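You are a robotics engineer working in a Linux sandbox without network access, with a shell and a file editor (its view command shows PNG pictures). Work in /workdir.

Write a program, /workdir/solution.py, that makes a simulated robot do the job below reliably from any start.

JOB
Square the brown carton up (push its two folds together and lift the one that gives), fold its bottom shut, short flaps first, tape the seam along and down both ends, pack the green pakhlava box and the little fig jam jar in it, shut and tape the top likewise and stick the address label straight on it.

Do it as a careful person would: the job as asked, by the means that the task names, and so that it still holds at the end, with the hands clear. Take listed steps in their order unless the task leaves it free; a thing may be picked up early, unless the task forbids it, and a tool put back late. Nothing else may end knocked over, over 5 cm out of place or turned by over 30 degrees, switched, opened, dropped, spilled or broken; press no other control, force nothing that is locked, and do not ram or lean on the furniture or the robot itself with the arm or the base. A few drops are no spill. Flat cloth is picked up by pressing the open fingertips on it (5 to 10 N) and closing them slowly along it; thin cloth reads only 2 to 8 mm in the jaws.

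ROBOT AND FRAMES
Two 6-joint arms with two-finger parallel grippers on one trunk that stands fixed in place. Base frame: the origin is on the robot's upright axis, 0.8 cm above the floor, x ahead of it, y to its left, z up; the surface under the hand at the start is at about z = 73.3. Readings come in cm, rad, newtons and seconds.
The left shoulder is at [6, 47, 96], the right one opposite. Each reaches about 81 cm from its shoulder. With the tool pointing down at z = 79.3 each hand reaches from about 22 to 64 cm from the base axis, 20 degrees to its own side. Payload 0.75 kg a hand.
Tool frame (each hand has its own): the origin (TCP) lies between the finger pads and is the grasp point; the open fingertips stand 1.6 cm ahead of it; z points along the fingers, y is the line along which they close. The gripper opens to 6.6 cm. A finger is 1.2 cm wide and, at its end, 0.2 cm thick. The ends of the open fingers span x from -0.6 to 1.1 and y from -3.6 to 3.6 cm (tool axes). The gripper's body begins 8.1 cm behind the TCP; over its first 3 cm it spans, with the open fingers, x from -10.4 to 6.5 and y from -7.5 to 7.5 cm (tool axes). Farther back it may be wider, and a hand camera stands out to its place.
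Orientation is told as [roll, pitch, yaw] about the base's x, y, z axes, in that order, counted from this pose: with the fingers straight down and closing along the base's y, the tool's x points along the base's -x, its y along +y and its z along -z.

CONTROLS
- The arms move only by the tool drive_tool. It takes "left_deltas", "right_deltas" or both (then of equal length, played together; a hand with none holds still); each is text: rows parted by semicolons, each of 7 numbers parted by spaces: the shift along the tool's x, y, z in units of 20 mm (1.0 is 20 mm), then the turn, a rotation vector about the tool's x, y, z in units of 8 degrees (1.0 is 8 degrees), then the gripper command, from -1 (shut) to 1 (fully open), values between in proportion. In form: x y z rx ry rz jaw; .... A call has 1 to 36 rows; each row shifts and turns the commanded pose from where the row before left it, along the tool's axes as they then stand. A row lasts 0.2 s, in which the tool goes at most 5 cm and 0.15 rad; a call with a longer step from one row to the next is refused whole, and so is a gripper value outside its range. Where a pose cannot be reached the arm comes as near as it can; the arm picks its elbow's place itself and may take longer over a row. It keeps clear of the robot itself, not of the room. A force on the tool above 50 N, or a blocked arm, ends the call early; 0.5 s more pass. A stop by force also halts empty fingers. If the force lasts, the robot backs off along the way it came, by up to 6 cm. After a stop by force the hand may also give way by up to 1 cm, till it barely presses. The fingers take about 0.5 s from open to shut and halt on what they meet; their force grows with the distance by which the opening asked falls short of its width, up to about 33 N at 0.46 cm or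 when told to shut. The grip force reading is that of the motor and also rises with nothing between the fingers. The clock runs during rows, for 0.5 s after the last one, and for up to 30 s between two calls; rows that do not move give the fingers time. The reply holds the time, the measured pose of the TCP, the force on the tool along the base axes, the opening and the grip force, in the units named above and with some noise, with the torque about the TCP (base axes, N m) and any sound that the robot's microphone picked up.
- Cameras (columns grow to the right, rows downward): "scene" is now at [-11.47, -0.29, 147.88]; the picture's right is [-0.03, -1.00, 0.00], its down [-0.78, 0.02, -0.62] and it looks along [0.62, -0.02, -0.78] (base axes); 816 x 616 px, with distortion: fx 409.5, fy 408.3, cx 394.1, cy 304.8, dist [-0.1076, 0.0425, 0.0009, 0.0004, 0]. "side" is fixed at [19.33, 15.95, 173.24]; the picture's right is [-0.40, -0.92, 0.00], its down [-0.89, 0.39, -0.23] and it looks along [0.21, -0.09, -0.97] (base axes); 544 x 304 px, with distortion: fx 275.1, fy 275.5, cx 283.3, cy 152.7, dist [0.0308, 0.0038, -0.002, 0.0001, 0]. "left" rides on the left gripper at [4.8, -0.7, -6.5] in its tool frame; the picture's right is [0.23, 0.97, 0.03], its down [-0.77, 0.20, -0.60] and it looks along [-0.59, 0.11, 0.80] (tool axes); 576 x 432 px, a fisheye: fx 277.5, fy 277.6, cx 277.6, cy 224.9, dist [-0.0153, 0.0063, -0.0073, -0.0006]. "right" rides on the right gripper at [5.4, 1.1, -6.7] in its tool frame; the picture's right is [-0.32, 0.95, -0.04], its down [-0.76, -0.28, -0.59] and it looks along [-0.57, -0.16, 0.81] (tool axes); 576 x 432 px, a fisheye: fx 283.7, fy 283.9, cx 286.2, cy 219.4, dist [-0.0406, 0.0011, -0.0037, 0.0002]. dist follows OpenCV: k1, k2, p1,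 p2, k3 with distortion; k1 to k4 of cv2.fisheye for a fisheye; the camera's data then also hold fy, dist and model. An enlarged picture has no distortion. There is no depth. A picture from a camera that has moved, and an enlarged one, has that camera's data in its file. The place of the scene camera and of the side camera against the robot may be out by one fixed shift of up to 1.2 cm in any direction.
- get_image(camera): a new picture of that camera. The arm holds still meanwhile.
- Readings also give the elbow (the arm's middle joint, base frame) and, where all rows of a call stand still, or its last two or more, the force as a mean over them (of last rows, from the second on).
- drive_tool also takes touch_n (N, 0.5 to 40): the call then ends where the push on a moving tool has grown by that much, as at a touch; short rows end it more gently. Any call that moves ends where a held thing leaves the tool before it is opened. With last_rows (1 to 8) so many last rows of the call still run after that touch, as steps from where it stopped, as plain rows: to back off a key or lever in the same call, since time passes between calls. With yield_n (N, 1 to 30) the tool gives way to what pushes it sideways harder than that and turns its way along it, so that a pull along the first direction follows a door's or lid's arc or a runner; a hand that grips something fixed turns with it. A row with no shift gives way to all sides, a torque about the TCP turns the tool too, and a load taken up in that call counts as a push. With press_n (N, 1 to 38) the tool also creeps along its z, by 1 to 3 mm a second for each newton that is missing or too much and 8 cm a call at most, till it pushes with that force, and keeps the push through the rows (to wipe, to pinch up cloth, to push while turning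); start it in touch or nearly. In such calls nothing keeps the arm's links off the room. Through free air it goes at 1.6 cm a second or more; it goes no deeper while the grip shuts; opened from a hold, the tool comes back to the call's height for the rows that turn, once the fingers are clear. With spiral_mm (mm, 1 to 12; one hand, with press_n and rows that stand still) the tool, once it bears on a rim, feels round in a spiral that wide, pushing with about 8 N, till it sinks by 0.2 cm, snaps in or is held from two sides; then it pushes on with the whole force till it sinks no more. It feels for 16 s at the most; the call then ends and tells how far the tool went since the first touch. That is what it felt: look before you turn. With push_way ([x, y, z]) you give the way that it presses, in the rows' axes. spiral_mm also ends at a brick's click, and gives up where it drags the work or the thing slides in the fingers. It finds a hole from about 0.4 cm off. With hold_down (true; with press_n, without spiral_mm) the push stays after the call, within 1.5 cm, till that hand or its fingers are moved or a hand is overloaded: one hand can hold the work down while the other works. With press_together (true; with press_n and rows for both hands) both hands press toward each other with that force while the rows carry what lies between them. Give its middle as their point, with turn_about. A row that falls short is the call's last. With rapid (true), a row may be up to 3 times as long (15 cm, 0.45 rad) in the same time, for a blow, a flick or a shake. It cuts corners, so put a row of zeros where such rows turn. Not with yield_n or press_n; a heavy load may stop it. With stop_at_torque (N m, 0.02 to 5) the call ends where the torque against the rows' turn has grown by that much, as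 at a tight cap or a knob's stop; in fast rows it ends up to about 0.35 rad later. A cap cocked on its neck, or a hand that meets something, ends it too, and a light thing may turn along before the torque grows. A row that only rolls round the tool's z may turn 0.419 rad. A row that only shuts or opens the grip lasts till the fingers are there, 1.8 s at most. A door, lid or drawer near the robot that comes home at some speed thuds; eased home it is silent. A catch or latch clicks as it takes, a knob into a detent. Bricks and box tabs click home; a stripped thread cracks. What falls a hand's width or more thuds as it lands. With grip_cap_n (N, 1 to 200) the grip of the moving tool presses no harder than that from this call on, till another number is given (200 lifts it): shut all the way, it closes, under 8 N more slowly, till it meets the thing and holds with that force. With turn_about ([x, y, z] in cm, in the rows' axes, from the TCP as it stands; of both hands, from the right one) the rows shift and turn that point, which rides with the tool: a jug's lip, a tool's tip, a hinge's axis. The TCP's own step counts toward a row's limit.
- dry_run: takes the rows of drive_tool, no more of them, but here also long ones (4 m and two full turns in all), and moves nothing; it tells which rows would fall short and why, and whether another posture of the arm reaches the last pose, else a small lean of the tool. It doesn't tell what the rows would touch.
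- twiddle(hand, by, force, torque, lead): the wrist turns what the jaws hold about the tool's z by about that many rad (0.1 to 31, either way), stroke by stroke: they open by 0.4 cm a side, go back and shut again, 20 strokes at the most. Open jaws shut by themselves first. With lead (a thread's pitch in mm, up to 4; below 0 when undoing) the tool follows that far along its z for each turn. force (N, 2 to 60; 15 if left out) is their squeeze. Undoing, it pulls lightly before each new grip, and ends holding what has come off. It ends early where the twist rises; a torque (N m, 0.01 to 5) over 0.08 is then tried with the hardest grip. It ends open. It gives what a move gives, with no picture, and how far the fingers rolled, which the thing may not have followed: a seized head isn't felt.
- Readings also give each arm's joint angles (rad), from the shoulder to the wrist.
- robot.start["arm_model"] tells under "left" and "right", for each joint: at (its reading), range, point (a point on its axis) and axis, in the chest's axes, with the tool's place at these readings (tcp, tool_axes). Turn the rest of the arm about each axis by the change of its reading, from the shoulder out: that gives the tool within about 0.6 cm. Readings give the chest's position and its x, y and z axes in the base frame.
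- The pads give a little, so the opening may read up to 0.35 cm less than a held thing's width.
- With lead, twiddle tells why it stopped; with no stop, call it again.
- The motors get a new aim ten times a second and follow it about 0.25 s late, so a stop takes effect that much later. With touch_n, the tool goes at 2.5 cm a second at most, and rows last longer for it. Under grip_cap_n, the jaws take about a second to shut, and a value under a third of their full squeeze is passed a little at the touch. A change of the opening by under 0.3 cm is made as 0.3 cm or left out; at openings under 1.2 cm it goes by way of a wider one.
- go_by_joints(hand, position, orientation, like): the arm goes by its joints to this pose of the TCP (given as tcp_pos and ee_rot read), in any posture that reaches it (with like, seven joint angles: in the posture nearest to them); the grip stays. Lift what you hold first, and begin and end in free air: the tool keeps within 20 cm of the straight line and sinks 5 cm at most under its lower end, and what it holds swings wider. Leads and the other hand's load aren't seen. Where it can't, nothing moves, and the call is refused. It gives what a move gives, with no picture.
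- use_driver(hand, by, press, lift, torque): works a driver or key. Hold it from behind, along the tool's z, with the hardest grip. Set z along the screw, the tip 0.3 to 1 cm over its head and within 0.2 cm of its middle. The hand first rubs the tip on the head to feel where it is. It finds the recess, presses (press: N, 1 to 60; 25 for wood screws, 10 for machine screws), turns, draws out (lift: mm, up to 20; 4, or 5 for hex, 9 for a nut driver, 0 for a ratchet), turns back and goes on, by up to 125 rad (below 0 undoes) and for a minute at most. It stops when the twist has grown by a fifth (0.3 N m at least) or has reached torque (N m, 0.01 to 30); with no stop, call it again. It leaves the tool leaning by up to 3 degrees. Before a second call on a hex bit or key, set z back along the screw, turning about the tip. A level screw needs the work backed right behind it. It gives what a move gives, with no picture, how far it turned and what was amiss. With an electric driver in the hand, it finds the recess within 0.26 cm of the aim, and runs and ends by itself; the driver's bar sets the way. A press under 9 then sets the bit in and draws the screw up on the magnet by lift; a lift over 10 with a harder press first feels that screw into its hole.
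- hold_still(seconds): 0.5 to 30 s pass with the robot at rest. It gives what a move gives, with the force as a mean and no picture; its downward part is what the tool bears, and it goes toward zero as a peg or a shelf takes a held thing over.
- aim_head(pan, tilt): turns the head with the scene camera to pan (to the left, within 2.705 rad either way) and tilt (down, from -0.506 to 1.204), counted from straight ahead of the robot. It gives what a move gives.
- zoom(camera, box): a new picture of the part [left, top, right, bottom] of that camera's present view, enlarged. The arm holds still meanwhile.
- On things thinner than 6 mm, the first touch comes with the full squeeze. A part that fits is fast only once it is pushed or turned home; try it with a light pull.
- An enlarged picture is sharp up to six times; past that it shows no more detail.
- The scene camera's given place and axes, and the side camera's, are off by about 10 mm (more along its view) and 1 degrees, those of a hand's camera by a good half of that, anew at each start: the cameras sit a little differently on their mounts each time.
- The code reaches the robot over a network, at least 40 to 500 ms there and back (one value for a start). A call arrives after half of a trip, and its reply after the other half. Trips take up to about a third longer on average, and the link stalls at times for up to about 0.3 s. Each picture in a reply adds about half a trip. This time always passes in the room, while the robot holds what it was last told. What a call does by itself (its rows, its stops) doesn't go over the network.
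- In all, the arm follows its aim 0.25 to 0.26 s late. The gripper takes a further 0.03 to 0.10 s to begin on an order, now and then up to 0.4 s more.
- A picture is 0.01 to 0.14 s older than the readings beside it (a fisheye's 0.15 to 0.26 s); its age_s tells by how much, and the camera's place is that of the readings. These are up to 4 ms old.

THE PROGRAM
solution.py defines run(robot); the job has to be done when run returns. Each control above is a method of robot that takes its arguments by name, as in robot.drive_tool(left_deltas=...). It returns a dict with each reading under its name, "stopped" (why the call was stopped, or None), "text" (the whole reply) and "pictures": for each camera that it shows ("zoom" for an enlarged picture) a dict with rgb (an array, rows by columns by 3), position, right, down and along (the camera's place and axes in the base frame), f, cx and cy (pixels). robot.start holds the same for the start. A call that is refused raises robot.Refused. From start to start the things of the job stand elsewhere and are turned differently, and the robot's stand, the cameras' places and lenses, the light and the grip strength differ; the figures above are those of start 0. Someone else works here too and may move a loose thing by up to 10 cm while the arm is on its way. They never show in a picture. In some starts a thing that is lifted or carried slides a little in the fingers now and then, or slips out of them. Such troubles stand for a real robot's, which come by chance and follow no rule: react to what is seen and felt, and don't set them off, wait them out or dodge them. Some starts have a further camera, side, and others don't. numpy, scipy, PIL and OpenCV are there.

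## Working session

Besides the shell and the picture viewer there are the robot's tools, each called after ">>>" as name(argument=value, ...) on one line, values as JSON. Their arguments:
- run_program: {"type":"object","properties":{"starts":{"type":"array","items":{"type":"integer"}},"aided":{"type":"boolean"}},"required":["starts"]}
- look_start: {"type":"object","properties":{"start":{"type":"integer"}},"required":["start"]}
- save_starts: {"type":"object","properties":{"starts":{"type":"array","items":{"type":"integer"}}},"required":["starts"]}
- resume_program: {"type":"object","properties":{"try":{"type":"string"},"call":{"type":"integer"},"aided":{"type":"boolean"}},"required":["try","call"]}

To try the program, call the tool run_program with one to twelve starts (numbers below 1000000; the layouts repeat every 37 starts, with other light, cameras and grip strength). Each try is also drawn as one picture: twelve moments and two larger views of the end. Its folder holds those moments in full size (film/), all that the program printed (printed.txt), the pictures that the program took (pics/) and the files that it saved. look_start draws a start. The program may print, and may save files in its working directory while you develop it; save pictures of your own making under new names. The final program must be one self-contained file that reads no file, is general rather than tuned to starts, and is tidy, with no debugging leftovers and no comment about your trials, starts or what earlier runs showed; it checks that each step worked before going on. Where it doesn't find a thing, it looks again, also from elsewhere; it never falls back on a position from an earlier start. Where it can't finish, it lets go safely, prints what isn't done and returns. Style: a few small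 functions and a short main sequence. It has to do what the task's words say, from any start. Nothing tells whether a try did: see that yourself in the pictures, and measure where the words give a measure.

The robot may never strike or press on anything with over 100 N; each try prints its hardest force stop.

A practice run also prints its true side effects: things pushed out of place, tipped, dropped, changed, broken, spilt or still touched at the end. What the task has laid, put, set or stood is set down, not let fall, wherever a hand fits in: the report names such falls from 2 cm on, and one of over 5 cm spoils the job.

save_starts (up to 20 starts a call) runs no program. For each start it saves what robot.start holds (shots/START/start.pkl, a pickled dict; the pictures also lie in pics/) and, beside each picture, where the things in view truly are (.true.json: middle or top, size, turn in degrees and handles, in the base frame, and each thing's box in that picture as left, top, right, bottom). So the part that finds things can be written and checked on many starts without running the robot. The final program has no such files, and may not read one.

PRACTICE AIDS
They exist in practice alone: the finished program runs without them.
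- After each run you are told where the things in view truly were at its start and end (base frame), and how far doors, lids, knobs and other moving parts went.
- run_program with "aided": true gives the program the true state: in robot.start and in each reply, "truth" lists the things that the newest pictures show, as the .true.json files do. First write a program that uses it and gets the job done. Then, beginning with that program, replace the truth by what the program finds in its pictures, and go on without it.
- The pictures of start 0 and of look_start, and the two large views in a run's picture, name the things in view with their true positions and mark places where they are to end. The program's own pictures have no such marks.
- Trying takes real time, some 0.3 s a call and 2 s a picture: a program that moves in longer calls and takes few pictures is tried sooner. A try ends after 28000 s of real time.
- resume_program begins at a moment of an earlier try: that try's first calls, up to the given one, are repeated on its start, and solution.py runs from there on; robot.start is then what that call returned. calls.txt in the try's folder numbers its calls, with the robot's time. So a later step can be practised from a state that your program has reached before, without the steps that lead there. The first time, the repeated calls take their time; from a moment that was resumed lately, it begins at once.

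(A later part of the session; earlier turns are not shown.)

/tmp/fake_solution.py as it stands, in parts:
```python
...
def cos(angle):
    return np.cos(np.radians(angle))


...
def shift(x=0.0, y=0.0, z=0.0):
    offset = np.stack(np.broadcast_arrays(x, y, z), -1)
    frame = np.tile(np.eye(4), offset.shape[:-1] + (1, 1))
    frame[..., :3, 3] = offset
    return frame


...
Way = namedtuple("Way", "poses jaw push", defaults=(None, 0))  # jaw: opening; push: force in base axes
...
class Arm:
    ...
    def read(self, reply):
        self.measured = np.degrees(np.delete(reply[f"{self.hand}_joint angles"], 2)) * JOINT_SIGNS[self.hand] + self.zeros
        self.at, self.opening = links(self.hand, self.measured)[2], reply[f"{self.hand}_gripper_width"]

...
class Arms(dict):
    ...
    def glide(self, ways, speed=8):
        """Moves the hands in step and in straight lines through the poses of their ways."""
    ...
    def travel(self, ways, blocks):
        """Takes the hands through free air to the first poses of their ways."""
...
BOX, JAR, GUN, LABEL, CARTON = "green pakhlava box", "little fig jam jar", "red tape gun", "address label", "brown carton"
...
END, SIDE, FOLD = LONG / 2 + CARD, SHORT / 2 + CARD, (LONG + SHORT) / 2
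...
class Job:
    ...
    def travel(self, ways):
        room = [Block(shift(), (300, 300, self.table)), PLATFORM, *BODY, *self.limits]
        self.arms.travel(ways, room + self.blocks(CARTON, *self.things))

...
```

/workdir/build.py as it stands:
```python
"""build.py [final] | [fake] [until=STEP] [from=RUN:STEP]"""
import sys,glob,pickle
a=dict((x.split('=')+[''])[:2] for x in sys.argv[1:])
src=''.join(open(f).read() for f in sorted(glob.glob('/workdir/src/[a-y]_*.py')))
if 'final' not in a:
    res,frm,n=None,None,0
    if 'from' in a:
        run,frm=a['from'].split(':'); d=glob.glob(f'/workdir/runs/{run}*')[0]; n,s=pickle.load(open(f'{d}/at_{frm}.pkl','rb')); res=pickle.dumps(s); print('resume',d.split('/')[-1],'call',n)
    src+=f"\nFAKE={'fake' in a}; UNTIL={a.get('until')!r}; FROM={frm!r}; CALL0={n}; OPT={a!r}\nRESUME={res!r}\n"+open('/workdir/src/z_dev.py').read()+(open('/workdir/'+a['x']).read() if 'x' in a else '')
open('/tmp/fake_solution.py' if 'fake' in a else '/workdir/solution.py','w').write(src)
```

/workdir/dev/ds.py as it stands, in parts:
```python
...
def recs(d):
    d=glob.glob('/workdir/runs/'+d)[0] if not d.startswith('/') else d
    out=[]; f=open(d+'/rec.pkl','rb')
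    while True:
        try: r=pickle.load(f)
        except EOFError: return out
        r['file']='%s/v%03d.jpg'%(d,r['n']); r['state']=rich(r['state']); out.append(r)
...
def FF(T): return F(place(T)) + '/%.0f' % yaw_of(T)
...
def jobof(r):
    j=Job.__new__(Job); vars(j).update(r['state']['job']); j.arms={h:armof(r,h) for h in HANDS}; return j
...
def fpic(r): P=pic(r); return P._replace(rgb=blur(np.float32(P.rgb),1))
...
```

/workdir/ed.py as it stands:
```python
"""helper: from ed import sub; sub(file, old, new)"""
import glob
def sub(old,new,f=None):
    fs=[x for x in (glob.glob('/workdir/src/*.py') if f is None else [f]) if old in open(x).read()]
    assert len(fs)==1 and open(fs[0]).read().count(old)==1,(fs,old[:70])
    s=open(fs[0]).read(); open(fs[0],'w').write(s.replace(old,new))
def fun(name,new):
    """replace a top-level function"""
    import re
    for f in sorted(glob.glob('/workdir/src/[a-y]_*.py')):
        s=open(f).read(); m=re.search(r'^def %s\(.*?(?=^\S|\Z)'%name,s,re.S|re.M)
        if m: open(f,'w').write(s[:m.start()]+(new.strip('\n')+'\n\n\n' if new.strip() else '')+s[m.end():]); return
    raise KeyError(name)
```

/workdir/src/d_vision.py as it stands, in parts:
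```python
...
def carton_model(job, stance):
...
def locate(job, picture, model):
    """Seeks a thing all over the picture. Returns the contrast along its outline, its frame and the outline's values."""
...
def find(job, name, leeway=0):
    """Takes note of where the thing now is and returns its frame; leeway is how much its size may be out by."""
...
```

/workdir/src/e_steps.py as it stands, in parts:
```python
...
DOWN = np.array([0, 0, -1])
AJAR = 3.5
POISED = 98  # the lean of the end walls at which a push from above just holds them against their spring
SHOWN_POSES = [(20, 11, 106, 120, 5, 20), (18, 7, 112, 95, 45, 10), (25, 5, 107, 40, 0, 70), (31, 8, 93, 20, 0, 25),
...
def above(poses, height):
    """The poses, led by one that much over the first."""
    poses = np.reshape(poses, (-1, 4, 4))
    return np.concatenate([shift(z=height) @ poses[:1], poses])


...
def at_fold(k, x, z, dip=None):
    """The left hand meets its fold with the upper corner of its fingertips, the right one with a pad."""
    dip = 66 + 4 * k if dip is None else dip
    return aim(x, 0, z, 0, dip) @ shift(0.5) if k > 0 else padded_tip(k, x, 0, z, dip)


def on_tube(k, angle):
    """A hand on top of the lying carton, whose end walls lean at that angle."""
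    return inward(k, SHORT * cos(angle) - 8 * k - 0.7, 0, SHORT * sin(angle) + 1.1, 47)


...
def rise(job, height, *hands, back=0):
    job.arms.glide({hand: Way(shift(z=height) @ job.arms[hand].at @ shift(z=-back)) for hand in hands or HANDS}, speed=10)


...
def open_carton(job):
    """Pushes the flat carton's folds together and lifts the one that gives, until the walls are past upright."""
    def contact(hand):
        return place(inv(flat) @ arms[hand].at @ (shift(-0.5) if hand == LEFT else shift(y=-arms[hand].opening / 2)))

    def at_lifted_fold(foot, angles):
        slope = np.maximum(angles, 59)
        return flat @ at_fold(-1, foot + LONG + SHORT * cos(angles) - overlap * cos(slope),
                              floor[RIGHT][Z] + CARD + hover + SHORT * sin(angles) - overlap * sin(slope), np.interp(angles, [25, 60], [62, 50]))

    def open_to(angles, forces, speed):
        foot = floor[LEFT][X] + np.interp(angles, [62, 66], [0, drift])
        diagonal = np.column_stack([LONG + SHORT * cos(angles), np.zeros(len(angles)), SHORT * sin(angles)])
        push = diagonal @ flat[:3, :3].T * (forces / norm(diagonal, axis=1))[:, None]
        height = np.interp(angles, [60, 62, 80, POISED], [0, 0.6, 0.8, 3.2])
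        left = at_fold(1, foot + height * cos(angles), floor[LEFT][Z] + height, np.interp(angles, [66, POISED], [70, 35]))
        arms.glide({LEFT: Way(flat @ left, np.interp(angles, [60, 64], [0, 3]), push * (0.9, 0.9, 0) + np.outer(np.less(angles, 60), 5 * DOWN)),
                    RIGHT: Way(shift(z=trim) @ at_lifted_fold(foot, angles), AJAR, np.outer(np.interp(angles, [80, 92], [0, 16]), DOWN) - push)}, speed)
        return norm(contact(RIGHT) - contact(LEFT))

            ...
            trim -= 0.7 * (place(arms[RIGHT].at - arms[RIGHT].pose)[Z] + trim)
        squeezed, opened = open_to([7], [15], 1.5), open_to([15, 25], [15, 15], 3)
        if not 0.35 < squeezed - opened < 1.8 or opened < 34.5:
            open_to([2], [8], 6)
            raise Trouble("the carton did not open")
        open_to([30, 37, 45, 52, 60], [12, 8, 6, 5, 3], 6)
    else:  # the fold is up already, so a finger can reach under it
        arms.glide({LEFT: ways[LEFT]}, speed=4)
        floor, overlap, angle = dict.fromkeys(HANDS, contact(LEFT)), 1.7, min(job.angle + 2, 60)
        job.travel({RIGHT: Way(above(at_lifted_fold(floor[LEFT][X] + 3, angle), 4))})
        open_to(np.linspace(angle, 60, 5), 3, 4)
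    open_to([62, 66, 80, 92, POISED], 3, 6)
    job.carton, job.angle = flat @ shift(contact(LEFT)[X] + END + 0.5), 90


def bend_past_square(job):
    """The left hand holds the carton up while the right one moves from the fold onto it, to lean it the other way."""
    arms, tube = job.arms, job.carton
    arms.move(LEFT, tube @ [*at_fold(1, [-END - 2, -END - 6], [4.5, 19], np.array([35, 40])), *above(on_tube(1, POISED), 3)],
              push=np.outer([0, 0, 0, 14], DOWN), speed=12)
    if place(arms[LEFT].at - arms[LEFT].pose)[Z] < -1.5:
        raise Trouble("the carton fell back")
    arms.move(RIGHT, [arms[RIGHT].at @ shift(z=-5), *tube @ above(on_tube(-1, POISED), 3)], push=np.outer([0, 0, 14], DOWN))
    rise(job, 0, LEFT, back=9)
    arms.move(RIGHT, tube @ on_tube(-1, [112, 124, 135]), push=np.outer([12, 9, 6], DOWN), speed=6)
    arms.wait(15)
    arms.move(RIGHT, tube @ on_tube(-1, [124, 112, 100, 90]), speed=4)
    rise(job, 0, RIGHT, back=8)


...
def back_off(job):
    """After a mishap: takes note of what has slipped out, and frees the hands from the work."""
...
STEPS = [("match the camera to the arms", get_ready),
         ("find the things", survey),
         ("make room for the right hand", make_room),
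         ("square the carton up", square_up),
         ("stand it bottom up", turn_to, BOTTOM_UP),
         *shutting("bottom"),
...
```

```bash
cd /workdir && cat > /tmp/e.py <<'EOF'
from ed import *
sub("POISED = 98 ", "POISED = 96 ")
sub("SHORT * cos(angle) - 8 * k - 0.7, 0", "SHORT * cos(angle) - 7 * k + 0.3, 0")
sub("slope = np.maximum(angles, 59)", "slope = np.maximum(angles, 46) + 13")
sub("left = at_fold(1, foot + height * cos(angles), floor", "left = at_fold(1, foot - height / 4, floor")
sub("np.interp(angles, [80, 92], [0, 16])", "np.interp(angles, [80, 92], [0, 18])")
sub("""        job.travel({RIGHT: Way(above(at_lifted_fold(floor[LEFT][X] + 3, angle), 4))})
        open_to(np.linspace(angle, 60, 5), 3, 4)
    open_to([62, 66, 80, 92, POISED], 3, 6)
    job.carton, job.angle = flat @ shift(contact(LEFT)[X] + END + 0.5), 90""",
"""        beside = {RIGHT: Way(above(at_lifted_fold(floor[LEFT][X] + 4, angle), 4))}
        job.travel(beside)
        arms.glide(beside)
        open_to(np.linspace(angle, 60, 5), 3, 4)
    open_to([62, 66, 80, 92, POISED], [3, 3, 3, 2, 1.5], 6)
    job.carton, job.angle = flat @ shift(contact(LEFT)[X] + END + 0.3), 90""")
EOF
PYTHONPATH=. python3 /tmp/e.py
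cat > dev/x5.py <<'EOF'

def _x(job):
    try:
        find(job, CARTON); open_carton(job)
        for again in range(int(OPT.get('n', 1))):
            rise(job, 0, RIGHT, back=9); back_off(job)
            find(job, CARTON); open_carton(job)
        bend_past_square(job); find(job, CARTON)
    except Trouble as e:
        raise ValueError(e)
STEPS[3] = ('x', _x)
EOF
python3 build.py from=092_start44:square until=t1 trace=square
```

```text
resume 092_start44 call 65
```

>>> resume_program(try="092_start44", call=65, aided=true)

```text
start 44: the program ran to its end; ended at 225 s after 38 calls; force stops 0; side effects: none; picture: runs/097_start44/film.png
truly, at the start (base frame, cm): brown carton middle [40.5, -2.8, 73.3], turned -82.0 degrees; green pakhlava box middle [43.0, 35.0, 74.8], turned -2.0 degrees; brown carton inside top [36.1, -3.4, 81.0], turned -82.0 degrees; little fig jam jar middle [39.4, 21.6, 75.8], turned -87.0 degrees; address label middle [59.7, 35.5, 80.6], turned -117.0 degrees; brown carton left bottom flap middle [31.6, -0.4, 74.0], turned to 0.0 degrees (shut 90.0, open 0.0); brown carton front bottom flap middle [31.7, -3.9, 73.3], turned to 0.0 degrees (shut 90.0, open 0.0); label feeder middle [62.0, 34.3, 76.9], turned -117.0 degrees; brown carton left wall middle [40.0, 0.7, 74.0], turned to 2.0 degrees (shut 90.0, open 0.0); brown carton back bottom flap middle [33.7, -18.8, 74.2], turned to 0.0 degrees (shut 90.0, open 0.0); brown carton left top flap middle [48.5, 1.9, 74.0], turned to 0.0 degrees (shut 90.0, open 0.0); brown carton back wall middle [42.5, -17.6, 74.2], turned to 178.0 degrees (shut 90.0, open 0.0); brown carton front top flap middle [49.3, -1.6, 73.3], turned to 0.0 degrees (shut 90.0,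 open 0.0); brown carton back top flap middle [51.3, -16.4, 74.2], turned to 0.0 degrees (shut 90.0, open 0.0)
truly, at the end (base frame, cm): brown carton middle [41.5, -9.9, 73.3], turned -81.0 degrees; green pakhlava box middle [43.0, 35.0, 74.8], turned -2.0 degrees; brown carton inside top [37.1, -10.6, 81.0], turned -81.0 degrees; little fig jam jar middle [39.4, 21.6, 75.8], turned -87.0 degrees; address label middle [59.7, 35.5, 80.6], turned -117.0 degrees; brown carton back wall middle [41.4, -9.2, 88.7], turned to 87.4 degrees (shut 90.0, open 0.0); brown carton left wall middle [39.6, 1.5, 81.0], turned to 92.6 degrees (shut 90.0, open 0.0); brown carton back bottom flap middle [32.6, -10.6, 88.7], turned to 0.1 degrees (shut 90.0, open 0.0); brown carton left bottom flap middle [31.2, 0.1, 81.0], turned to -0.0 degrees (shut 90.0, open 0.0); brown carton right wall middle [43.3, -20.6, 81.0], turned to 92.6 degrees (shut 90.0, open 0.0); brown carton left top flap middle [48.0, 2.9, 81.0], turned to -0.0 degrees (shut 90.0, open 0.0); brown carton back top flap middle [50.1, -7.7, 88.7], turned to 0.1 degrees (shut 90.0, open 0.0); brown carton right bottom flap middle [34.9, -22.0, 81.0], turned to 0.0 degrees (shut 90.0, open 0.0); brown carton right top flap middle [51.6, -19.2, 81.0], turned to 0.0 degrees (shut 90.0, open 0.0); brown carton front bottom flap middle [32.7, -11.3, 73.3], turned to 0.0 degrees (shut 90.0, open 0.0); brown carton front top flap middle [50.3, -8.4, 73.3], turned to 0.0 degrees (shut 90.0, open 0.0)
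truly, parts that move: brown carton left bottom flap turns from 90 (shut) to 0 (open) degrees: 0 at the start, 0 to 0 on the way, -0 at the end; brown carton front bottom flap turns from 90 (shut) to 0 (open) degrees: 0 at the start, 0 to 0 on the way, 0 at the end; brown carton left wall turns from 90 (shut) to 0 (open) degrees: 2 at the start, 2 to 135 on the way, 92.6 at the end; brown carton back bottom flap turns from 90 (shut) to 0 (open) degrees: 0 at the start, 0 to 0.1 on the way, 0.1 at the end; brown carton left top flap turns from 90 (shut) to 0 (open) degrees: 0 at the start, 0 to 0 on the way, -0 at the end; brown carton back wall turns from 90 (shut) to 0 (open) degrees: 178 at the start, 45 to 178 on the way, 87.4 at the end; brown carton front top flap turns from 90 (shut) to 0 (open) degrees: 0 at the start, 0 to 0 on the way, 0 at the end; brown carton back top flap turns from 90 (shut) to 0 (open) degrees: 0 at the start, 0 to 0.1 on the way, 0.1 at the end
```

```bash
cd /workdir && cut -c1-170 runs/097_start44/log.txt | sed -n 20,60p
```

```text
      81 -1.2,1.2,0.0/-1 wl=7 wr=7
  . 82 open_to:1072 l e=-0.2,-0.2,0.0 r0 F=-10,19,12 w0.0 r e=-0.1,0.3,0.2 r1 F=1,-14,-2 w3.7
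    chord 35.86
      83 -1.8,1.4,0.0/0 wl=26 wr=26
  . 84 open_to:1072 l e=-0.2,-0.1,0.1 r0 F=-5,4,3 w0.0 r e=0.1,-0.1,-0.2 r0 F=1,-3,-3 w3.5
    chord 32.21
      85 -4.7,1.5,0.0/0 wl=60 wr=60
  . 86 open_to:1072 l e=-0.1,0.0,-0.4 r0 F=6,-5,-6 w2.9 r e=0.1,0.1,-0.2 r1 F=-4,-2,19 w3.2
    chord 24.28
      87 1.5,1.2,0.0/1 wl=96 wr=96
  . 88 bend_past_square:1107 l e=-0.4,0.1,-0.1 r1 F=2,1,21 w2.9
      89 -0.7,1.3,0.0/1 wl=96 wr=96
  . 90 bend_past_square:1111 r e=-0.5,-0.4,-1.6 r2 F=2,0,2 w3.5
      91 3.0,0.7,0.0/1 dz0.6 tilt 4 wl=122 wr=122
  . 92 rise:974 l e=0.1,-0.0,-0.2 r0 F=8,-9,-3 w2.9
      93 -0.2,0.5,0.0/1 wl=116 wr=116
  . 94 bend_past_square:1113 r e=0.1,-0.2,-0.2 r1 F=-5,-4,7 w3.5
      95 -7.3,1.2,0.0/1 wl=135 wr=135
  . 96 bend_past_square:1114
      97 -7.4,1.2,0.0/1 wl=135 wr=135
  . 98 bend_past_square:1115 r e=-0.0,-0.1,-0.2 r0 F=7,3,-4 w3.5
      99 -2.8,1.2,0.0/1 wl=92 wr=92
  . 100 rise:974 r e=0.0,-0.1,-0.2 r0 F=0,0,-6 w3.5
      101 -2.8,1.2,0.0/1 wl=92 wr=92
  102 SEE carton s q0.80 40.8,-10.4,73.3/-82 d -2.0,0.4,0.0/0 v 102 err -0.6,-0.9/-1.2 wl=92 wr=92
STEP t1 102 t=218
DONE 102 t=218
```

```bash
cd /workdir && cat > /tmp/e.py <<'EOF'
from ed import *
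sub("POISED = 96 ", "POISED = 95 ")
sub("""*tube @ above(on_tube(-1, POISED), 3)], push=np.outer([0, 0, 14], DOWN))
    rise(job, 0, LEFT, back=9)
""", """*tube @ above(on_tube(-1, POISED), 3)], push=np.outer([0, 0, 5], DOWN))
    arms.glide({LEFT: Way(arms[LEFT].pose @ shift(z=[0, 0, -9]), push=np.outer([10, 4, 0], DOWN)), RIGHT: Way(arms[RIGHT].pose, push=14 * DOWN)})
""")
EOF
PYTHONPATH=. python3 /tmp/e.py; cat src/d_vision.py; cat dev/ds.py
```

```text
# ------------------------------------------------------------------ pictures

Picture = namedtuple("Picture", "rgb frame focus centre grey")  # grey: the table's colour
# Colours: the least and the most hue, saturation and brightness, all against the table's.
BROWN, RED = ((20, 0.17, -1.3), (85, 0.62, 0.4)), ((-35, 0.5, -1.2), (30, 3, 0.7))
GREEN, YELLOW = ((110, 0.25, -1.7), (180, 3, 0.4)), ((63, 0.55, -1), (100, 3, 0.6))
DARK, WARM = ((-180, 0, -5), (180, 0.5, -0.38)), ((-35, 0.22, -1.2), (85, 3, 0.7))
FINGER = np.array([(side * x, y, -depth) for depth, x, thickness in ((0, 0.5, 0.1), (0.3, 0.6, 0.11), (5.7, 2.4, 1.9))
                   for side in (-1, 1) for y in (0, thickness)])


def camera_frame(shot):
    return np.vstack([np.transpose([shot[key] for key in ("right", "down", "along", "position")]), [0, 0, 0, 1]])


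def blur(image, sigma):
    return cv2.GaussianBlur(np.float32(image), (0, 0), sigma)


def look(job, point, half):
    """An enlarged picture from the scene camera, about 2 * half wide at the point."""
    lens, (x, y, depth) = job.lens, carried(inv(camera_frame(job.lens) @ job.mount), [point])[0]
    middle = np.array([x, y]) / depth * lens["f"] * (1 + lens["dist"][0] * (x * x + y * y) / depth ** 2)
    size = np.array(lens["rgb"].shape[1::-1]) - 1
    reach = np.minimum(half * lens["f"] / depth * np.array([1, 0.75]), size / 2)
    middle = np.clip(middle + (lens["cx"], lens["cy"]), reach, size - reach)
    shot = job.robot.zoom(camera="scene", box=[int(edge) for edge in (*middle - reach, *middle + reach)])["pictures"]["zoom"]
    return Picture(blur(shot["rgb"], 1), camera_frame(shot) @ job.mount, shot["f"], (shot["cx"], shot["cy"]), job.grey)


def look_at(job, name):
    frame, size = job.blocks(CARTON)[0] if name == CARTON else job.things[name]
    return look(job, place(frame @ shift(z=size[Z] / 2)), 19 if max(size) < 20 else 32)


def overview(job):
    return look(job, (45, -10, job.table), 72)


def look_by_hand(job, hand):
    """An enlarged picture from a hand's camera, whose place is corrected by where the fingertips show."""
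    arm, shot = job.arms[hand], job.robot.zoom(camera=hand, box=[96, 16, 480, 304])["pictures"]["zoom"]
    rgb, frame = blur(shot["rgb"], 1), arm.at @ TIPS_TO_TCP @ inv(arm.tcp(arm.measured)) @ camera_frame(shot)
    picture, errors = Picture(rgb, frame, shot["f"], (shot["cx"], shot["cy"]), table_colour(rgb)), []
    for tip, pixel in see_fingertips(picture, arm, 25):
        known, ray = place(arm.at @ shift(*tip) - frame), rays(picture, pixel)
        errors.append(known - ray * (known @ ray) / (ray @ ray))
    return picture._replace(frame=shift(*np.mean(errors, 0)) @ frame) if errors else picture


def seen_from(frame, picture):
    return picture._replace(frame=inv(frame) @ picture.frame)


def project(picture, points):
    view = (np.asarray(points) - place(picture.frame)) @ picture.frame[:3, :3]
    return view[..., :2] / np.maximum(view[..., 2:], 1) * picture.focus + picture.centre


def rays(picture, pixels):
    return np.insert((pixels - np.array(picture.centre)) / picture.focus, 2, 1, axis=-1) @ picture.frame[:3, :3].T


def level_with(picture, pixel, height):
    """The point at that height which the pixel shows."""
    ray = rays(picture, pixel)
    return place(picture.frame) + ray * (height - place(picture.frame)[Z]) / ray[Z]


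def colours_at(picture, xs, ys, zs):
    pixels = np.clip(project(picture, np.column_stack(grid(xs, ys, zs))), 0, np.array(picture.rgb.shape[1::-1]) - 1)
    return picture.rgb[tuple(np.int32(pixels).T[::-1])]


def table_colour(colours):
    return np.median(colours[colours.min(-1) >= np.median(colours.min(-1))], 0)


def tints(picture):
    red, green, blue = np.moveaxis(np.log((picture.rgb + 4) / (picture.grey + 4)), -1, 0)
    return np.dstack([atan(green - blue, red - green), np.hypot(green - blue, red - green), np.max([red, green, blue], 0)])


def evidence(job, picture, colour):
    """1 where the picture shows the colour, -1 where it is plain, and near 0 where the colour could be hidden."""
    tint = tints(picture)
    plain = (tint[..., 1] < 0.17) * np.interp(tint[..., 2], [-0.9, -0.5], [0, 1])
    across = np.cross(place(job.edge - picture.frame), job.edge[:3, Y])
    over_table = rays(picture, np.dstack(np.indices(plain.shape)[::-1])) @ across > 0
    return np.float32(np.where(cv2.inRange(tint, *np.array(colour)) * over_table, 1, -np.maximum(plain, 0.1)))


def silhouette(picture, parts, holes=()):
    """Where the picture would show these convex parts."""
    canvas = np.zeros(picture.rgb.shape[:2], np.float32)
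    for i, part in enumerate([*parts, *holes]):
        cv2.fillConvexPoly(canvas, cv2.convexHull(np.int32(project(picture, part) * 16)), float(i < len(parts)), shift=4)
    return canvas


def match(image, shape, pixel, offset, size, sigma, reach):
    """How far the shape's outline around the pixel is shifted in the image, and its contrast there."""
    edges = cv2.getRectSubPix(blur(shape, sigma) - blur(shape, 2 * sigma), (size, size), pixel.tolist())
    edges *= np.outer(np.hanning(size), np.hanning(size)) ** 0.5
    edges /= np.where(edges > 0, edges[edges > 0].sum(), -edges[edges < 0].sum()) + 1e-3
    contrast = cv2.matchTemplate(cv2.getRectSubPix(image, (size + 2 * reach,) * 2, (pixel + offset).tolist()), edges, cv2.TM_CCORR)
    return offset + np.subtract(cv2.minMaxLoc(contrast)[3], reach), contrast.max()


def best_fit(signs, shape_for, spans):
    """The changes, each within its span, with which the shape best covers the evidence."""
    def cost(shares):
        return 100 * shares @ shares - np.sum(shape_for(*shares * spans) * signs)

    return spans * differential_evolution(cost, [(-1, 1)] * len(spans), x0=np.zeros(len(spans)), popsize=6, maxiter=40,
                                          recombination=0.9, tol=0, polish=False, seed=0).x


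def see_fingertips(picture, arm, reach):
    """Each open fingertip that shows clearly within so many pixels of its place: that place in the hand, and its pixel."""
    dark = -np.log(np.clip(picture.rgb.max(2), 60, 130))
    fingers = silhouette(seen_from(arm.at, picture), [(FINGER + (0, arm.opening / 2, 0)) * (1, side, 1) for side in (-1, 1)])
    rough, _ = match(dark, fingers, project(picture, place(arm.at)), 0, 341, 4, reach)
    for tip in np.array([(0, side * (arm.opening / 2 + 0.05), 0) for side in (-1, 1)]):
        pixel = project(picture, place(arm.at @ shift(*tip)))
        offset, contrast = match(dark, fingers, pixel, rough, 51, 1, 22)
        if contrast > 0.25:
            yield tip, pixel + offset


# ------------------------------------------------------------------ finding things

# outline: gives the parts that have the thing's colour, and the holes in them, for values near one of the guesses
Model = namedtuple("Model", "name frame outline guesses spans")
# The colour that tells a thing (the label by its feeder), how far to either side its turn is sought, and the least contrast.
LOOKS = {CARTON: (BROWN, 45, 0.7), GUN: (RED, 180, 0.68), BOX: (GREEN, 90, 1), JAR: (YELLOW, 0, 1), LABEL: (DARK, 60, 1)}


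def carton_model(job, stance):
    def outline(angle, *upper_flaps):
        flaps = job.flaps.copy()
        flaps[job.upper_end] = upper_flaps
        return carton_parts(stance, max(angle, 2), flaps), []

    angles = range(2, 120, 22) if stance == BOTTOM_NEAR else [job.angle]
    spans = [15 * (job.flaps[BOTTOM].min() < 30)] + [0 if stance % 2 else 14] * 4
    return Model(CARTON, job.carton, outline, [(angle, *job.upper_flaps) for angle in angles], spans)


def thing_model(job, name, leeway):
    def outline(width, height):
        size = job.things[name].size * (width, width, height)
        if name == LABEL:
            return [FEEDER_OUTLINE], [corners(size)]
        return {GUN: GUN_OUTLINE[:2], BOX: [corners(size)], JAR: [drum(0.5, 0.79, 1.12) * size[X]]}[name], []

    return Model(name, job.things[name].frame, outline, [(1, 1)], [leeway, leeway * (name == BOX)])


def locate(job, picture, model):
    """Seeks a thing all over the picture. Returns the contrast along its outline, its frame and the outline's values."""
    def shape(frame, values):
        return silhouette(seen_from(frame, picture), *model.outline(*values))

    def at_pixel(turn, values):
        middle = np.vstack(model.outline(*values)[0]).mean(0)
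        height = job.table + middle[Z] + FEEDER.size[Z] * (model.name == LABEL)
        return spot(*level_with(picture, pixel, height), yaw_of(model.frame) + turn) @ shift(*-middle), values

    def changed(x, y, yaw, *changes):
        return rough[0] @ spot(x, y, 0, yaw), np.add(rough[1], changes)

    colour, turns, _ = LOOKS[model.name]
    signs, pixel = evidence(job, picture, colour), np.array(picture.rgb.shape[1::-1]) / 2
    options = [(turn, values) for turn in range(-turns, turns + 1, 15) for values in model.guesses]
    for reach in (380, 50):
        scale = picture.focus / max(norm(place(at_pixel(*options[0])[0] - picture.frame)), 10)
        found = [(*match(signs, shape(*at_pixel(*option)), pixel, 0, 701, 0.6 * scale, reach), option) for option in options]
        offset, _, option = max(found, key=lambda result: result[1] - abs(result[2][0]) / 1500)
        pixel = pixel + offset
    rough = at_pixel(*option)
    frame, values = changed(*best_fit(signs, lambda *changes: shape(*changed(*changes)), [1.5, 1.5, min(turns, 14), *model.spans]))
    return match(signs, shape(frame, values), pixel, 0, 901, 0.2 * scale, 0)[1], frame, values


def views(job, model):
    """Pictures in which to seek a thing: as the arms stand, with the arms out of the way, and from a hand above it."""
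    hand = LEFT if place(model.frame)[Y] > 0 else RIGHT
    yield look_at(job, model.name)
    if model.name in (BOX, JAR) and norm(place(job.arms[hand].at - model.frame)) < 20:
        yield look_by_hand(job, hand)
    job.park()
    yield overview(job)
    job.travel({hand: Way(spot(*place(model.frame), -25 * SIDES[hand]) @ aim(-9, 0, 20, 0, 90), WIDE_OPEN)})
    yield look_by_hand(job, hand)


def find(job, name, leeway=0):
    """Takes note of where the thing now is and returns its frame; leeway is how much its size may be out by."""
    model = carton_model(job, job.stance) if name == CARTON else thing_model(job, name, leeway)
    for picture in views(job, model):
        contrast, frame, values = locate(job, picture, model)
        if contrast > LOOKS[name][2]:
            if name == CARTON:
                job.carton, job.angle = frame, max(values[0], 2)
            else:
                job.things[name] = Block(frame, job.things[name].size * values[[0, 0, 1]])
            return frame
    raise Trouble(f"the {name} is not to be seen")


def find_stance(job, *stances):
    picture = look_at(job, CARTON)
    job.stance = max(stances, key=lambda stance: locate(job, picture, carton_model(job, stance))[0])
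    find(job, CARTON)


def find_table(job):
    """Takes note of the table's colour and its near edge."""
    def edge(x, yaw):
        return spot(26 + x, -5, job.table, yaw)

    def top(x, yaw):
        return silhouette(picture, [[*carried(edge(x, yaw), [(0, -45, 0), (0, 45, 0)]), (50, -50, job.table), (50, 40, job.table)]])

    picture = overview(job)
    job.grey = table_colour(colours_at(picture, np.arange(33, 67), np.arange(-60, 50), job.table))
    job.edge = edge(*best_fit(np.sign(tints(picture._replace(grey=job.grey))[..., 2] + 0.45), top, [11, 12]))


def find_gun_in_hand(job, slide, droop):
    """Takes note of how the gun has slid and drooped between the pads, by that much at most."""
    def slid(x, z, turn):
        return arm.at @ shift(x, 0, z - 1.5) @ spin(Y, turn) @ shift(z=1.5) @ inv(arm.load.grip)

    def shape(*changes):
        return silhouette(seen_from(slid(*changes), picture), GUN_OUTLINE)

    arm = job.arms[RIGHT]
    picture = look(job, place(slid(0, 0, 0)), 23)
    arm.load = arm.load._replace(grip=inv(slid(*best_fit(evidence(job, picture, WARM), shape, [slide, slide, droop]))) @ arm.at)


# ------------------------------------------------------------------ checking the work


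def confirm_flaps(job, which, angle):
    """Takes note of the angle that upper flaps were bent to, unless one of them still shows where it stood."""
    before = job.flaps.copy()
    job.upper_flaps[which] = angle
    find(job, CARTON)
    picture = look_at(job, CARTON)
    signs, picture = evidence(job, picture, BROWN), seen_from(job.carton, picture)
    covered = silhouette(picture, carton_parts(job.stance, job.angle, job.flaps))
    for part in carton_parts(job.stance, job.angle, before):
        if np.sum(signs[silhouette(picture, [part]) > covered] - 0.5) > 400:
            job.flaps = before
            raise Trouble("a flap did not stay as it was bent")


def is_packed(job, name):
    job.park()
    find(job, CARTON)
    picture = look_at(job, CARTON)
    opening = silhouette(seen_from(job.rim, picture), [corners((LONG, SHORT, 0))])
    return blur(opening * evidence(job, picture, LOOKS[name][0]) > 0, 10).max() > 0.45


def shows_tape(picture, xs, zs):
    """Whether the seam's line is redder there than the card to either side of it."""
    near, middle, far = (np.log(np.median(colours_at(picture, xs, y + np.linspace(-0.8, 0.8, 9), zs), 0) + 4) for y in (-4.8, 0, 4.8))
    return (middle - (near + far) / 2) @ (2, -1, 0) > 0.08


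def check_tape(job):
    """The scene camera sees the seam and the left end wall, the right hand's camera the right one."""
    job.park(LEFT)
    find(job, CARTON)
    scene = seen_from(job.rim, look_at(job, CARTON))
    job.travel({RIGHT: Way(job.rim @ aim(END + 7, -5, 1, 130, 22, -90), WIDE_OPEN)})
    if not all(shows_tape(scene, (x - 1, x, x + 1), 0.2) for x in (-8, 0, 8)):
        raise Trouble("the tape does not cover the seam")
    ends = {-END: scene, END: seen_from(job.rim, look_by_hand(job, RIGHT))}
    if not all(shows_tape(picture, x, (z - 0.3, z, z + 0.3)) for x, picture in ends.items() for z in (-1.5, -3)):
        raise Trouble("the tape does not run down both ends")


def feeder_is_bare(job):
    picture = look_at(job, LABEL)
    bed = silhouette(seen_from(job.things[LABEL].frame, picture), [corners((6, 2, 0)) - (0, 0.8, 0)])
    return np.average(evidence(job, picture, DARK), weights=bed) > -0.4


def check_label(job, seat):
    def shape(x, y, yaw):
        return silhouette(seen_from(seat @ spot(x, y, 0, yaw), picture), [corners(SIZES[LABEL])])

    find(job, CARTON)
    picture = seen_from(job.rim, look_at(job, CARTON))
    card = np.median(colours_at(picture, range(-8, 9), (-4.5, -5.5), 0), 0)
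    white = np.sign(picture.rgb - 1.3 * card)[..., 2] * silhouette(picture, [corners((2 * END, 2 * SIDE, CARD))])
    x, y, yaw = best_fit(white, shape, [4, 4, 30])
    if np.average(white, weights=shape(x, y, yaw)) < 0.4:
        raise Trouble("the label does not lie on the carton")
    if abs(yaw) > 8:
        raise Trouble("the label is askew")


"""dataset helpers"""
import glob,pickle,sys,os
exec(''.join(open(f).read() for f in sorted(glob.glob('/workdir/src/[a-y]_*.py'))))
np.set_printoptions(precision=2,suppress=True,linewidth=200)
def rich(v):
    if isinstance(v, tuple) and len(v) == 2 and isinstance(v[0], str): return Load(*rich(v[1]))
    if isinstance(v, tuple) and len(v) == 3 and isinstance(v[0], str): return Block(*v[1:])
    if isinstance(v, dict): return {k: rich(x) for k, x in v.items()}
    if isinstance(v, list): return [rich(x) for x in v]
    return v
def recs(d):
    d=glob.glob('/workdir/runs/'+d)[0] if not d.startswith('/') else d
    out=[]; f=open(d+'/rec.pkl','rb')
    while True:
        try: r=pickle.load(f)
        except EOFError: return out
        r['file']='%s/v%03d.jpg'%(d,r['n']); r['state']=rich(r['state']); out.append(r)
def pic(r): return Picture(cv2.imread(r['file'])[...,::-1].copy(),camera_frame(r['pic'])@r['state']['job']['mount'],r['pic']['f'],(r['pic']['cx'],r['pic']['cy']),r.get('grey',0))
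def rectify(c,frame,w,h,res):
    i,j=np.meshgrid(np.arange(int(w*res)),np.arange(int(h*res)))
    uv=project(c,carried(frame,np.stack([i/res-w/2,h/2-j/res,0*i],-1))).astype(np.float32)
    return cv2.remap(np.ascontiguousarray(c.rgb),uv[...,0],uv[...,1],cv2.INTER_CUBIC)
def show(ims,cols,w=None,f='/workdir/m.png'):
    ims=[np.dstack([i]*3) if i.ndim==2 else i for i in ims]
    if w: ims=[cv2.resize(i,(w,int(w*i.shape[0]/i.shape[1])),interpolation=cv2.INTER_AREA) for i in ims]
    H,W=max(i.shape[0] for i in ims),max(i.shape[1] for i in ims); out=np.zeros((H*-(-len(ims)//cols),W*cols,3),np.uint8)
    for k,i in enumerate(ims): out[k//cols*H:,k%cols*W:][:i.shape[0],:i.shape[1]]=i
    cv2.imwrite(f,out[...,::-1])
def F(v, n=1): return ','.join('%.*f' % (n, x) for x in v)
def FF(T): return F(place(T)) + '/%.0f' % yaw_of(T)
def armof(r,h):
    a=Arm.__new__(Arm); vars(a).update(r['state']['arms'][h]); return a
def jobof(r):
    j=Job.__new__(Job); vars(j).update(r['state']['job']); j.arms={h:armof(r,h) for h in HANDS}; return j
def true_state(r):
    """frame, angle, flaps of the carton in a record"""
    T=r['truth']; J=r['state']['job']; c=T[CARTON]; st=J['stance']; yaw=wrap(c['yaw']+70,180)-70
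    th=([t['now'] for n,t in T.items() if n.endswith(('left wall','right wall'))]+[180-t['now'] for n,t in T.items() if n.endswith('back wall')]+[88])[0]
    fl=J['flaps'].copy()
    for e,en,order in((0,'bottom',('left','right','back','front')),(1,'top',('left','right','front','back'))):
        for i,s in enumerate(order):
            t=T.get(f'brown carton {s} {en} flap')
            if t: fl[e,i]=t['now']
    return spot(*c['centre'][:2],r['table'],yaw)@shift(7.5*cos(th),{2:7.7,4:-7.7}.get(st,0)),th,fl
def allrecs(*pats):
    for p in pats:
        for d in sorted(glob.glob('/workdir/runs/'+p)):
            R=recs(d); z=[r['truth'][CARTON]['foot_top_z'][0] for r in R if r['kind']=='wide' and CARTON in r['truth']][0]
            for r in R: r['table']=z; r['run']=d.split('/')[-1].replace('start','')
            yield R
def cyl(r,z0,z1): return np.array([(r*cos(a),r*sin(a),z) for a in range(0,360,20) for z in(z0,z1)])
def draw(P,parts,im=None,col=(0,255,255),crop=0):
    im=np.uint8(np.clip(P.rgb,0,255)).copy() if im is None else im
    for p in parts: cv2.polylines(im,[cv2.convexHull(np.int32(project(P,p)*16))],True,col,1,cv2.LINE_AA,4)
    if crop:
        uv=project(P,np.vstack(parts)); c=(uv.min(0)+uv.max(0))/2; h=max((uv.max(0)-uv.min(0))*(1,4/3))*crop
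        im=cv2.getRectSubPix(im,(int(h),int(h*.75)),tuple(map(float,c)))
    return im
def prep(R):
    w=[r for r in R if r['kind']=='wide'][1]; P=pic(w); t=rectify(P,spot(50,-5,74,-90),110,34,2).reshape(-1,3); grey=np.float32(np.median(t[t.min(1)>np.median(t.min(1))],0))
    for r in R: r['grey']=grey
    P=fpic(w); t=tints(P); s=np.float32(np.where(t[...,2]>-.45,1,-1))
    x,yaw=best_fit(s,lambda x,yaw: silhouette(P,[np.vstack([carried(spot(26+x,-5,w['table'],yaw),[(0,-45,0),(0,45,0)]),[(50,-50,74),(50,40,74)]])]),[10,10])
    for r in R: r['edge']=spot(26+x,-5,w['table'],yaw)
def fpic(r): P=pic(r); return P._replace(rgb=blur(np.float32(P.rgb),1))
def vjob(r):
    j=jobof(r); j.edge=r['edge']; j.table=r['table']; return j
```

View /workdir/runs/097_start44/v102.jpg

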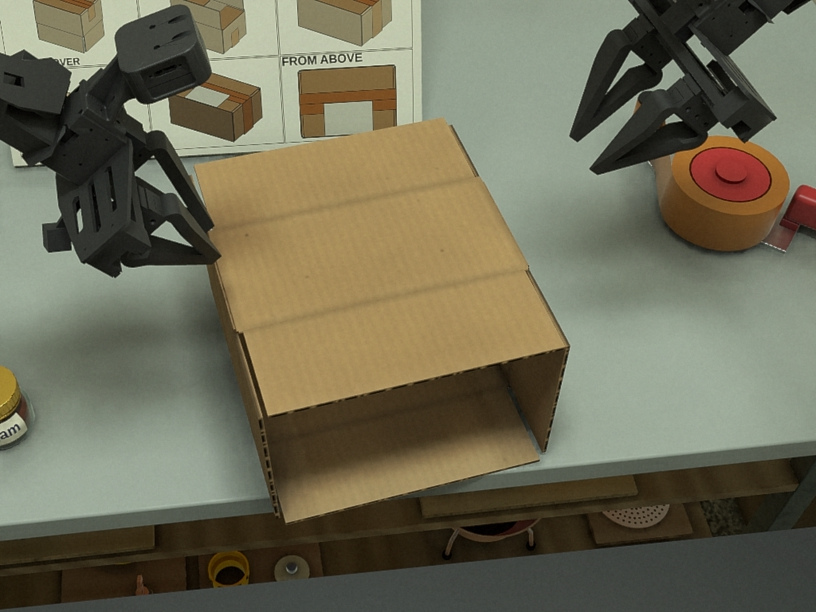

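```bash
cd /workdir && cat > /tmp/t.py <<'EOF'
exec(open('/workdir/dev/ds.py').read())
r=[r for r in recs('097_start44') if r['n']==102][0]
j=jobof(r); P=fpic(r)
m=carton_model(j,1)
for gs in (m.guesses, m.guesses[:5]):
    q,f,v=locate(j,P,m._replace(guesses=gs)); print(len(gs),q,FF(f),v)
EOF
python3 /tmp/t.py; cat > /tmp/e.py <<'EOF'
from ed import *
sub("range(2, 120, 22)", "range(2, 91, 22)")
EOF
PYTHONPATH=. python3 /tmp/e.py; python3 build.py from=092_start44:square until=t1 trace=square x=dev/x5.py n=2
```

```text
6 0.7800737 40.9,-10.4,73.3/-82 [102.38   0.     0.     0.     0.  ]
5 1.0775554 40.8,-9.5,73.3/-81 [94.18  0.    0.    0.    0.  ]
resume 092_start44 call 65
```

>>> resume_program(try="092_start44", call=65, aided=true)

```text
start 44: the program ran to its end; ended at 224 s after 46 calls; force stops 0; side effects: pc carton right is still touched; pc carton left is still touched; picture: runs/098_start44/film.png
truly, at the start (base frame, cm): brown carton middle [40.5, -2.8, 73.3], turned -82.0 degrees; green pakhlava box middle [43.0, 35.0, 74.8], turned -2.0 degrees; brown carton inside top [36.1, -3.4, 81.0], turned -82.0 degrees; little fig jam jar middle [39.4, 21.6, 75.8], turned -87.0 degrees; address label middle [59.7, 35.5, 80.6], turned -117.0 degrees; brown carton left bottom flap middle [31.6, -0.4, 74.0], turned to 0.0 degrees (shut 90.0, open 0.0); brown carton front bottom flap middle [31.7, -3.9, 73.3], turned to 0.0 degrees (shut 90.0, open 0.0); label feeder middle [62.0, 34.3, 76.9], turned -117.0 degrees; brown carton left wall middle [40.0, 0.7, 74.0], turned to 2.0 degrees (shut 90.0, open 0.0); brown carton back bottom flap middle [33.7, -18.8, 74.2], turned to 0.0 degrees (shut 90.0, open 0.0); brown carton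 left top flap middle [48.5, 1.9, 74.0], turned to 0.0 degrees (shut 90.0, open 0.0); brown carton back wall middle [42.5, -17.6, 74.2], turned to 178.0 degrees (shut 90.0, open 0.0); brown carton front top flap middle [49.3, -1.6, 73.3], turned to 0.0 degrees (shut 90.0, open 0.0); brown carton back top flap middle [51.3, -16.4, 74.2], turned to 0.0 degrees (shut 90.0, open 0.0)
truly, at the end (base frame, cm): brown carton middle [41.2, -11.9, 75.0], turned -81.0 degrees; green pakhlava box middle [43.0, 35.0, 74.8], turned -2.0 degrees; brown carton inside top [36.6, -11.4, 82.6], turned -81.0 degrees; little fig jam jar middle [39.4, 21.6, 75.8], turned -87.0 degrees; address label middle [59.7, 35.5, 80.6], turned -117.0 degrees; brown carton left wall middle [39.9, -3.2, 80.7], turned to 63.2 degrees (shut 90.0, open 0.0); brown carton right wall middle [43.2, -25.0, 84.0], turned to 63.2 degrees (shut 90.0, open 0.0); brown carton left top flap middle [48.3, -1.9, 80.7], turned to 0.0 degrees (shut 90.0, open 0.0); brown carton left bottom flap middle [31.5, -4.5, 80.7], turned to 0.0 degrees (shut 90.0, open 0.0); brown carton back wall middle [41.9, -16.3, 89.7], turned to 116.8 degrees (shut 90.0, open 0.0); brown carton right top flap middle [51.6, -23.7, 84.0], turned to -0.0 degrees (shut 90.0, open 0.0); brown carton right bottom flap middle [34.8, -26.3, 84.0], turned to -0.0 degrees (shut 90.0, open 0.0); brown carton back top flap middle [50.7, -15.0, 89.7], turned to 0.1 degrees (shut 90.0, open 0.0); brown carton back bottom flap middle [33.1, -17.7, 89.7], turned to 0.1 degrees (shut 90.0, open 0.0); brown carton front top flap middle [50.0, -10.5, 75.0], turned to 0.1 degrees (shut 90.0, open 0.0); brown carton front bottom flap middle [32.4, -13.2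, 75.0], turned to 0.0 degrees (shut 90.0, open 0.0)
truly, parts that move: brown carton left bottom flap turns from 90 (shut) to 0 (open) degrees: 0 at the start, 0 to 0 on the way, 0 at the end; brown carton front bottom flap turns from 90 (shut) to 0 (open) degrees: 0 at the start, 0 to 0 on the way, 0 at the end; brown carton left wall turns from 90 (shut) to 0 (open) degrees: 2 at the start, 2 to 95.2 on the way, 63.2 at the end; brown carton back bottom flap turns from 90 (shut) to 0 (open) degrees: 0 at the start, 0 to 0.1 on the way, 0.1 at the end; brown carton left top flap turns from 90 (shut) to 0 (open) degrees: 0 at the start, 0 to 0 on the way, 0 at the end; brown carton back wall turns from 90 (shut) to 0 (open) degrees: 178 at the start, 84.8 to 178 on the way, 116.8 at the end; brown carton front top flap turns from 90 (shut) to 0 (open) degrees: 0 at the start, 0 to 0.1 on the way, 0.1 at the end; brown carton back top flap turns from 90 (shut) to 0 (open) degrees: 0 at the start, 0 to 0.1 on the way, 0.1 at the end
```

```bash
cd /workdir && cut -c1-150 runs/098_start44/log.txt | sed -n 26,110p
```

```text
      85 -4.7,1.3,0.0/0 wl=60 wr=60
  . 86 open_to:1072 l e=0.1,0.1,-0.3 r1 F=7,-4,-6 w3.1 r e=0.0,0.1,-0.2 r0 F=-6,-3,20 w3.3
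    chord 24.53
      87 1.6,1.1,0.0/1 wl=95 wr=95
  . 88 rise:974 r e=0.1,-0.1,-0.0 r1 F=0,1,-6 w3.5
      89 5.2,1.1,0.0/0 wl=37 wr=37
RETRY None
  . 90 rise:974 l e=0.0,0.1,-0.1 r0 F=6,-6,-5 w3.1
      91 5.2,1.1,0.0/0 wl=37 wr=37
  . 92 rise:974 r e=0.0,-0.0,-0.1 r0 F=1,1,-5 w3.5
      93 5.2,1.1,0.0/0 wl=37 wr=37
  94 SEE carton s q1.40 41.8,-17.6,73.3/-82 d 5.3,0.4,0.0/1 v 34 err -0.6,-0.1/0.2 wl=37 wr=37
  95 SEE carton s q1.33 42.0,-17.7,73.3/-82 d 0.1,0.2,0.0/-0 v 34 err -0.5,-0.2/0.2 wl=37 wr=37
  . 96 travel:395 l e=-0.2,-0.1,0.1 r0 F=-8,9,1 w0.0 r e=0.3,0.0,0.1 r0 F=2,0,4 w3.5
      97 -0.2,0.5,0.0/-0 wl=37 wr=37
  98 SEE carton s q1.27 42.1,-17.7,73.3/-82 d -0.0,0.1,0.0/0 v 33 err -0.4,-0.2/0.4 wl=37 wr=37
  rooms best_drift 2 3.3,2.6,6.5,5.1
  . 99 open_carton:1094 l e=-0.4,0.2,-0.0 r1 F=-6,9,18 w0.0
      100 -0.1,0.4,0.0/-0 wl=37 wr=37
  . 101 travel:395 r e=0.0,-0.0,-0.1 r0 F=-0,-0,-6 w3.5
      102 -0.1,0.4,0.0/-0 wl=37 wr=37
  . 103 open_carton:1098 r e=0.0,0.1,0.1 r0 F=1,-1,4 w3.5
      104 -0.1,0.4,0.0/-0 wl=37 wr=37
  . 105 open_to:1072 l e=-0.1,-0.3,0.1 r0 F=4,-2,-2 w0.0 r e=-0.3,0.3,-0.1 r1 F=1,-1,-5 w3.5
    chord 30.69
      106 -3.7,0.4,0.0/-1 wl=64 wr=64
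  . 107 open_to:1072 l e=0.1,-0.0,-0.2 r0 F=7,-6,-7 w3.0 r e=0.2,-0.6,-0.9 r1 F=-2,-4,12 w3.6
    chord 24.77
      108 -4.8,0.4,0.0/-0 wl=90 wr=90
  . 109 rise:974 r e=0.0,0.0,0.0 r0 F=-2,-2,-1 w3.6 stopped in row 3 (right hand): the held thing left the tool; the commanded pose is now the measure
      110 2.1,0.0,0.0/1 dz1.5 tilt 9 wl=63 wr=63
FAILED square ValueError(Trouble('stopped in row 3 (right hand): the held thing left the tool; the commanded pose is now the measured one')) [('attemp
```

```bash
cd /workdir && cat > /tmp/e.py <<'EOF'
from ed import *
sub("slope = np.maximum(angles, 46) + 13", "slope = np.maximum(angles, 59)")
sub("contact(LEFT)), 1.7, min", "contact(LEFT)), 2.3, min")
sub("*tube @ above(on_tube(-1, POISED), 3)], push=np.outer([0, 0, 5], DOWN))", "*tube @ above(on_tube(-1, POISED), 3)], AJAR + 1.5, np.outer([0, 0, 5], DOWN))")
EOF
PYTHONPATH=. python3 /tmp/e.py; python3 build.py from=092_start44:square until=t1 trace=square x=dev/x5.py n=1
```

```text
resume 092_start44 call 65
```

>>> resume_program(try="092_start44", call=65, aided=true)

```text
start 44: the program ran to its end; ended at 225 s after 46 calls; force stops 0; side effects: none; picture: runs/099_start44/film.png
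truly, at the start (base frame, cm): brown carton middle [40.5, -2.8, 73.3], turned -82.0 degrees; green pakhlava box middle [43.0, 35.0, 74.8], turned -2.0 degrees; brown carton inside top [36.1, -3.4, 81.0], turned -82.0 degrees; little fig jam jar middle [39.4, 21.6, 75.8], turned -87.0 degrees; address label middle [59.7, 35.5, 80.6], turned -117.0 degrees; brown carton left bottom flap middle [31.6, -0.4, 74.0], turned to 0.0 degrees (shut 90.0, open 0.0); brown carton front bottom flap middle [31.7, -3.9, 73.3], turned to 0.0 degrees (shut 90.0, open 0.0); label feeder middle [62.0, 34.3, 76.9], turned -117.0 degrees; brown carton left wall middle [40.0, 0.7, 74.0], turned to 2.0 degrees (shut 90.0, open 0.0); brown carton back bottom flap middle [33.7, -18.8, 74.2], turned to 0.0 degrees (shut 90.0, open 0.0); brown carton left top flap middle [48.5, 1.9, 74.0], turned to 0.0 degrees (shut 90.0, open 0.0); brown carton back wall middle [42.5, -17.6, 74.2], turned to 178.0 degrees (shut 90.0, open 0.0); brown carton front top flap middle [49.3, -1.6, 73.3], turned to 0.0 degrees (shut 90.0, open 0.0); brown carton back top flap middle [51.3, -16.4, 74.2], turned to 0.0 degrees (shut 90.0, open 0.0)
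truly, at the end (base frame, cm): brown carton middle [39.6, -7.8, 73.3], turned -82.0 degrees; green pakhlava box middle [43.0, 35.0, 74.8], turned -2.0 degrees; brown carton inside top [35.2, -8.4, 81.0], turned -82.0 degrees; little fig jam jar middle [39.4, 21.6, 75.8], turned -87.0 degrees; address label middle [59.7, 35.5, 80.6], turned -117.0 degrees; brown carton back wall middle [41.3, -19.8, 82.5], turned to 143.8 degrees (shut 90.0, open 0.0); brown carton left wall middle [38.9, -2.8, 78.1], turned to 36.2 degrees (shut 90.0, open 0.0); brown carton back top flap middle [50.1, -18.5, 82.5], turned to 0.1 degrees (shut 90.0, open 0.0); brown carton back bottom flap middle [32.5, -21.0, 82.5], turned to 0.1 degrees (shut 90.0, open 0.0); brown carton left top flap middle [47.3, -1.6, 78.1], turned to 0.2 degrees (shut 90.0, open 0.0); brown carton left bottom flap middle [30.5, -4.0, 78.1], turned to 0.2 degrees (shut 90.0, open 0.0); brown carton right bottom flap middle [33.6, -25.9, 77.8], turned to 0.1 degrees (shut 90.0, open 0.0); brown carton front top flap middle [48.4, -6.5, 73.3], turned to 0.6 degrees (shut 90.0, open 0.0); brown carton front bottom flap middle [30.8, -9.0, 73.3], turned to -0.0 degrees (shut 90.0, open 0.0); red tape gun middle [54.9, -49.5, 76.0], turned 50.0 degrees; carton leaflet middle [79.8, 1.5, 86.4], turned -91.0 degrees
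truly, parts that move: brown carton left bottom flap turns from 90 (shut) to 0 (open) degrees: 0 at the start, 0 to 0.2 on the way, 0.2 at the end; brown carton front bottom flap turns from 90 (shut) to 0 (open) degrees: 0 at the start, 0 to 0 on the way, -0 at the end; brown carton left wall turns from 90 (shut) to 0 (open) degrees: 2 at the start, 2 to 94.2 on the way, 36.2 at the end; brown carton back bottom flap turns from 90 (shut) to 0 (open) degrees: 0 at the start, 0 to 0.1 on the way, 0.1 at the end; brown carton left top flap turns from 90 (shut) to 0 (open) degrees: 0 at the start, 0 to 0.2 on the way, 0.2 at the end; brown carton back wall turns from 90 (shut) to 0 (open) degrees: 178 at the start, 85.8 to 178 on the way, 143.8 at the end; brown carton front top flap turns from 90 (shut) to 0 (open) degrees: 0 at the start, 0 to 0.8 on the way, 0.6 at the end; brown carton back top flap turns from 90 (shut) to 0 (open) degrees: 0 at the start, 0 to 0.1 on the way, 0.1 at the end
```

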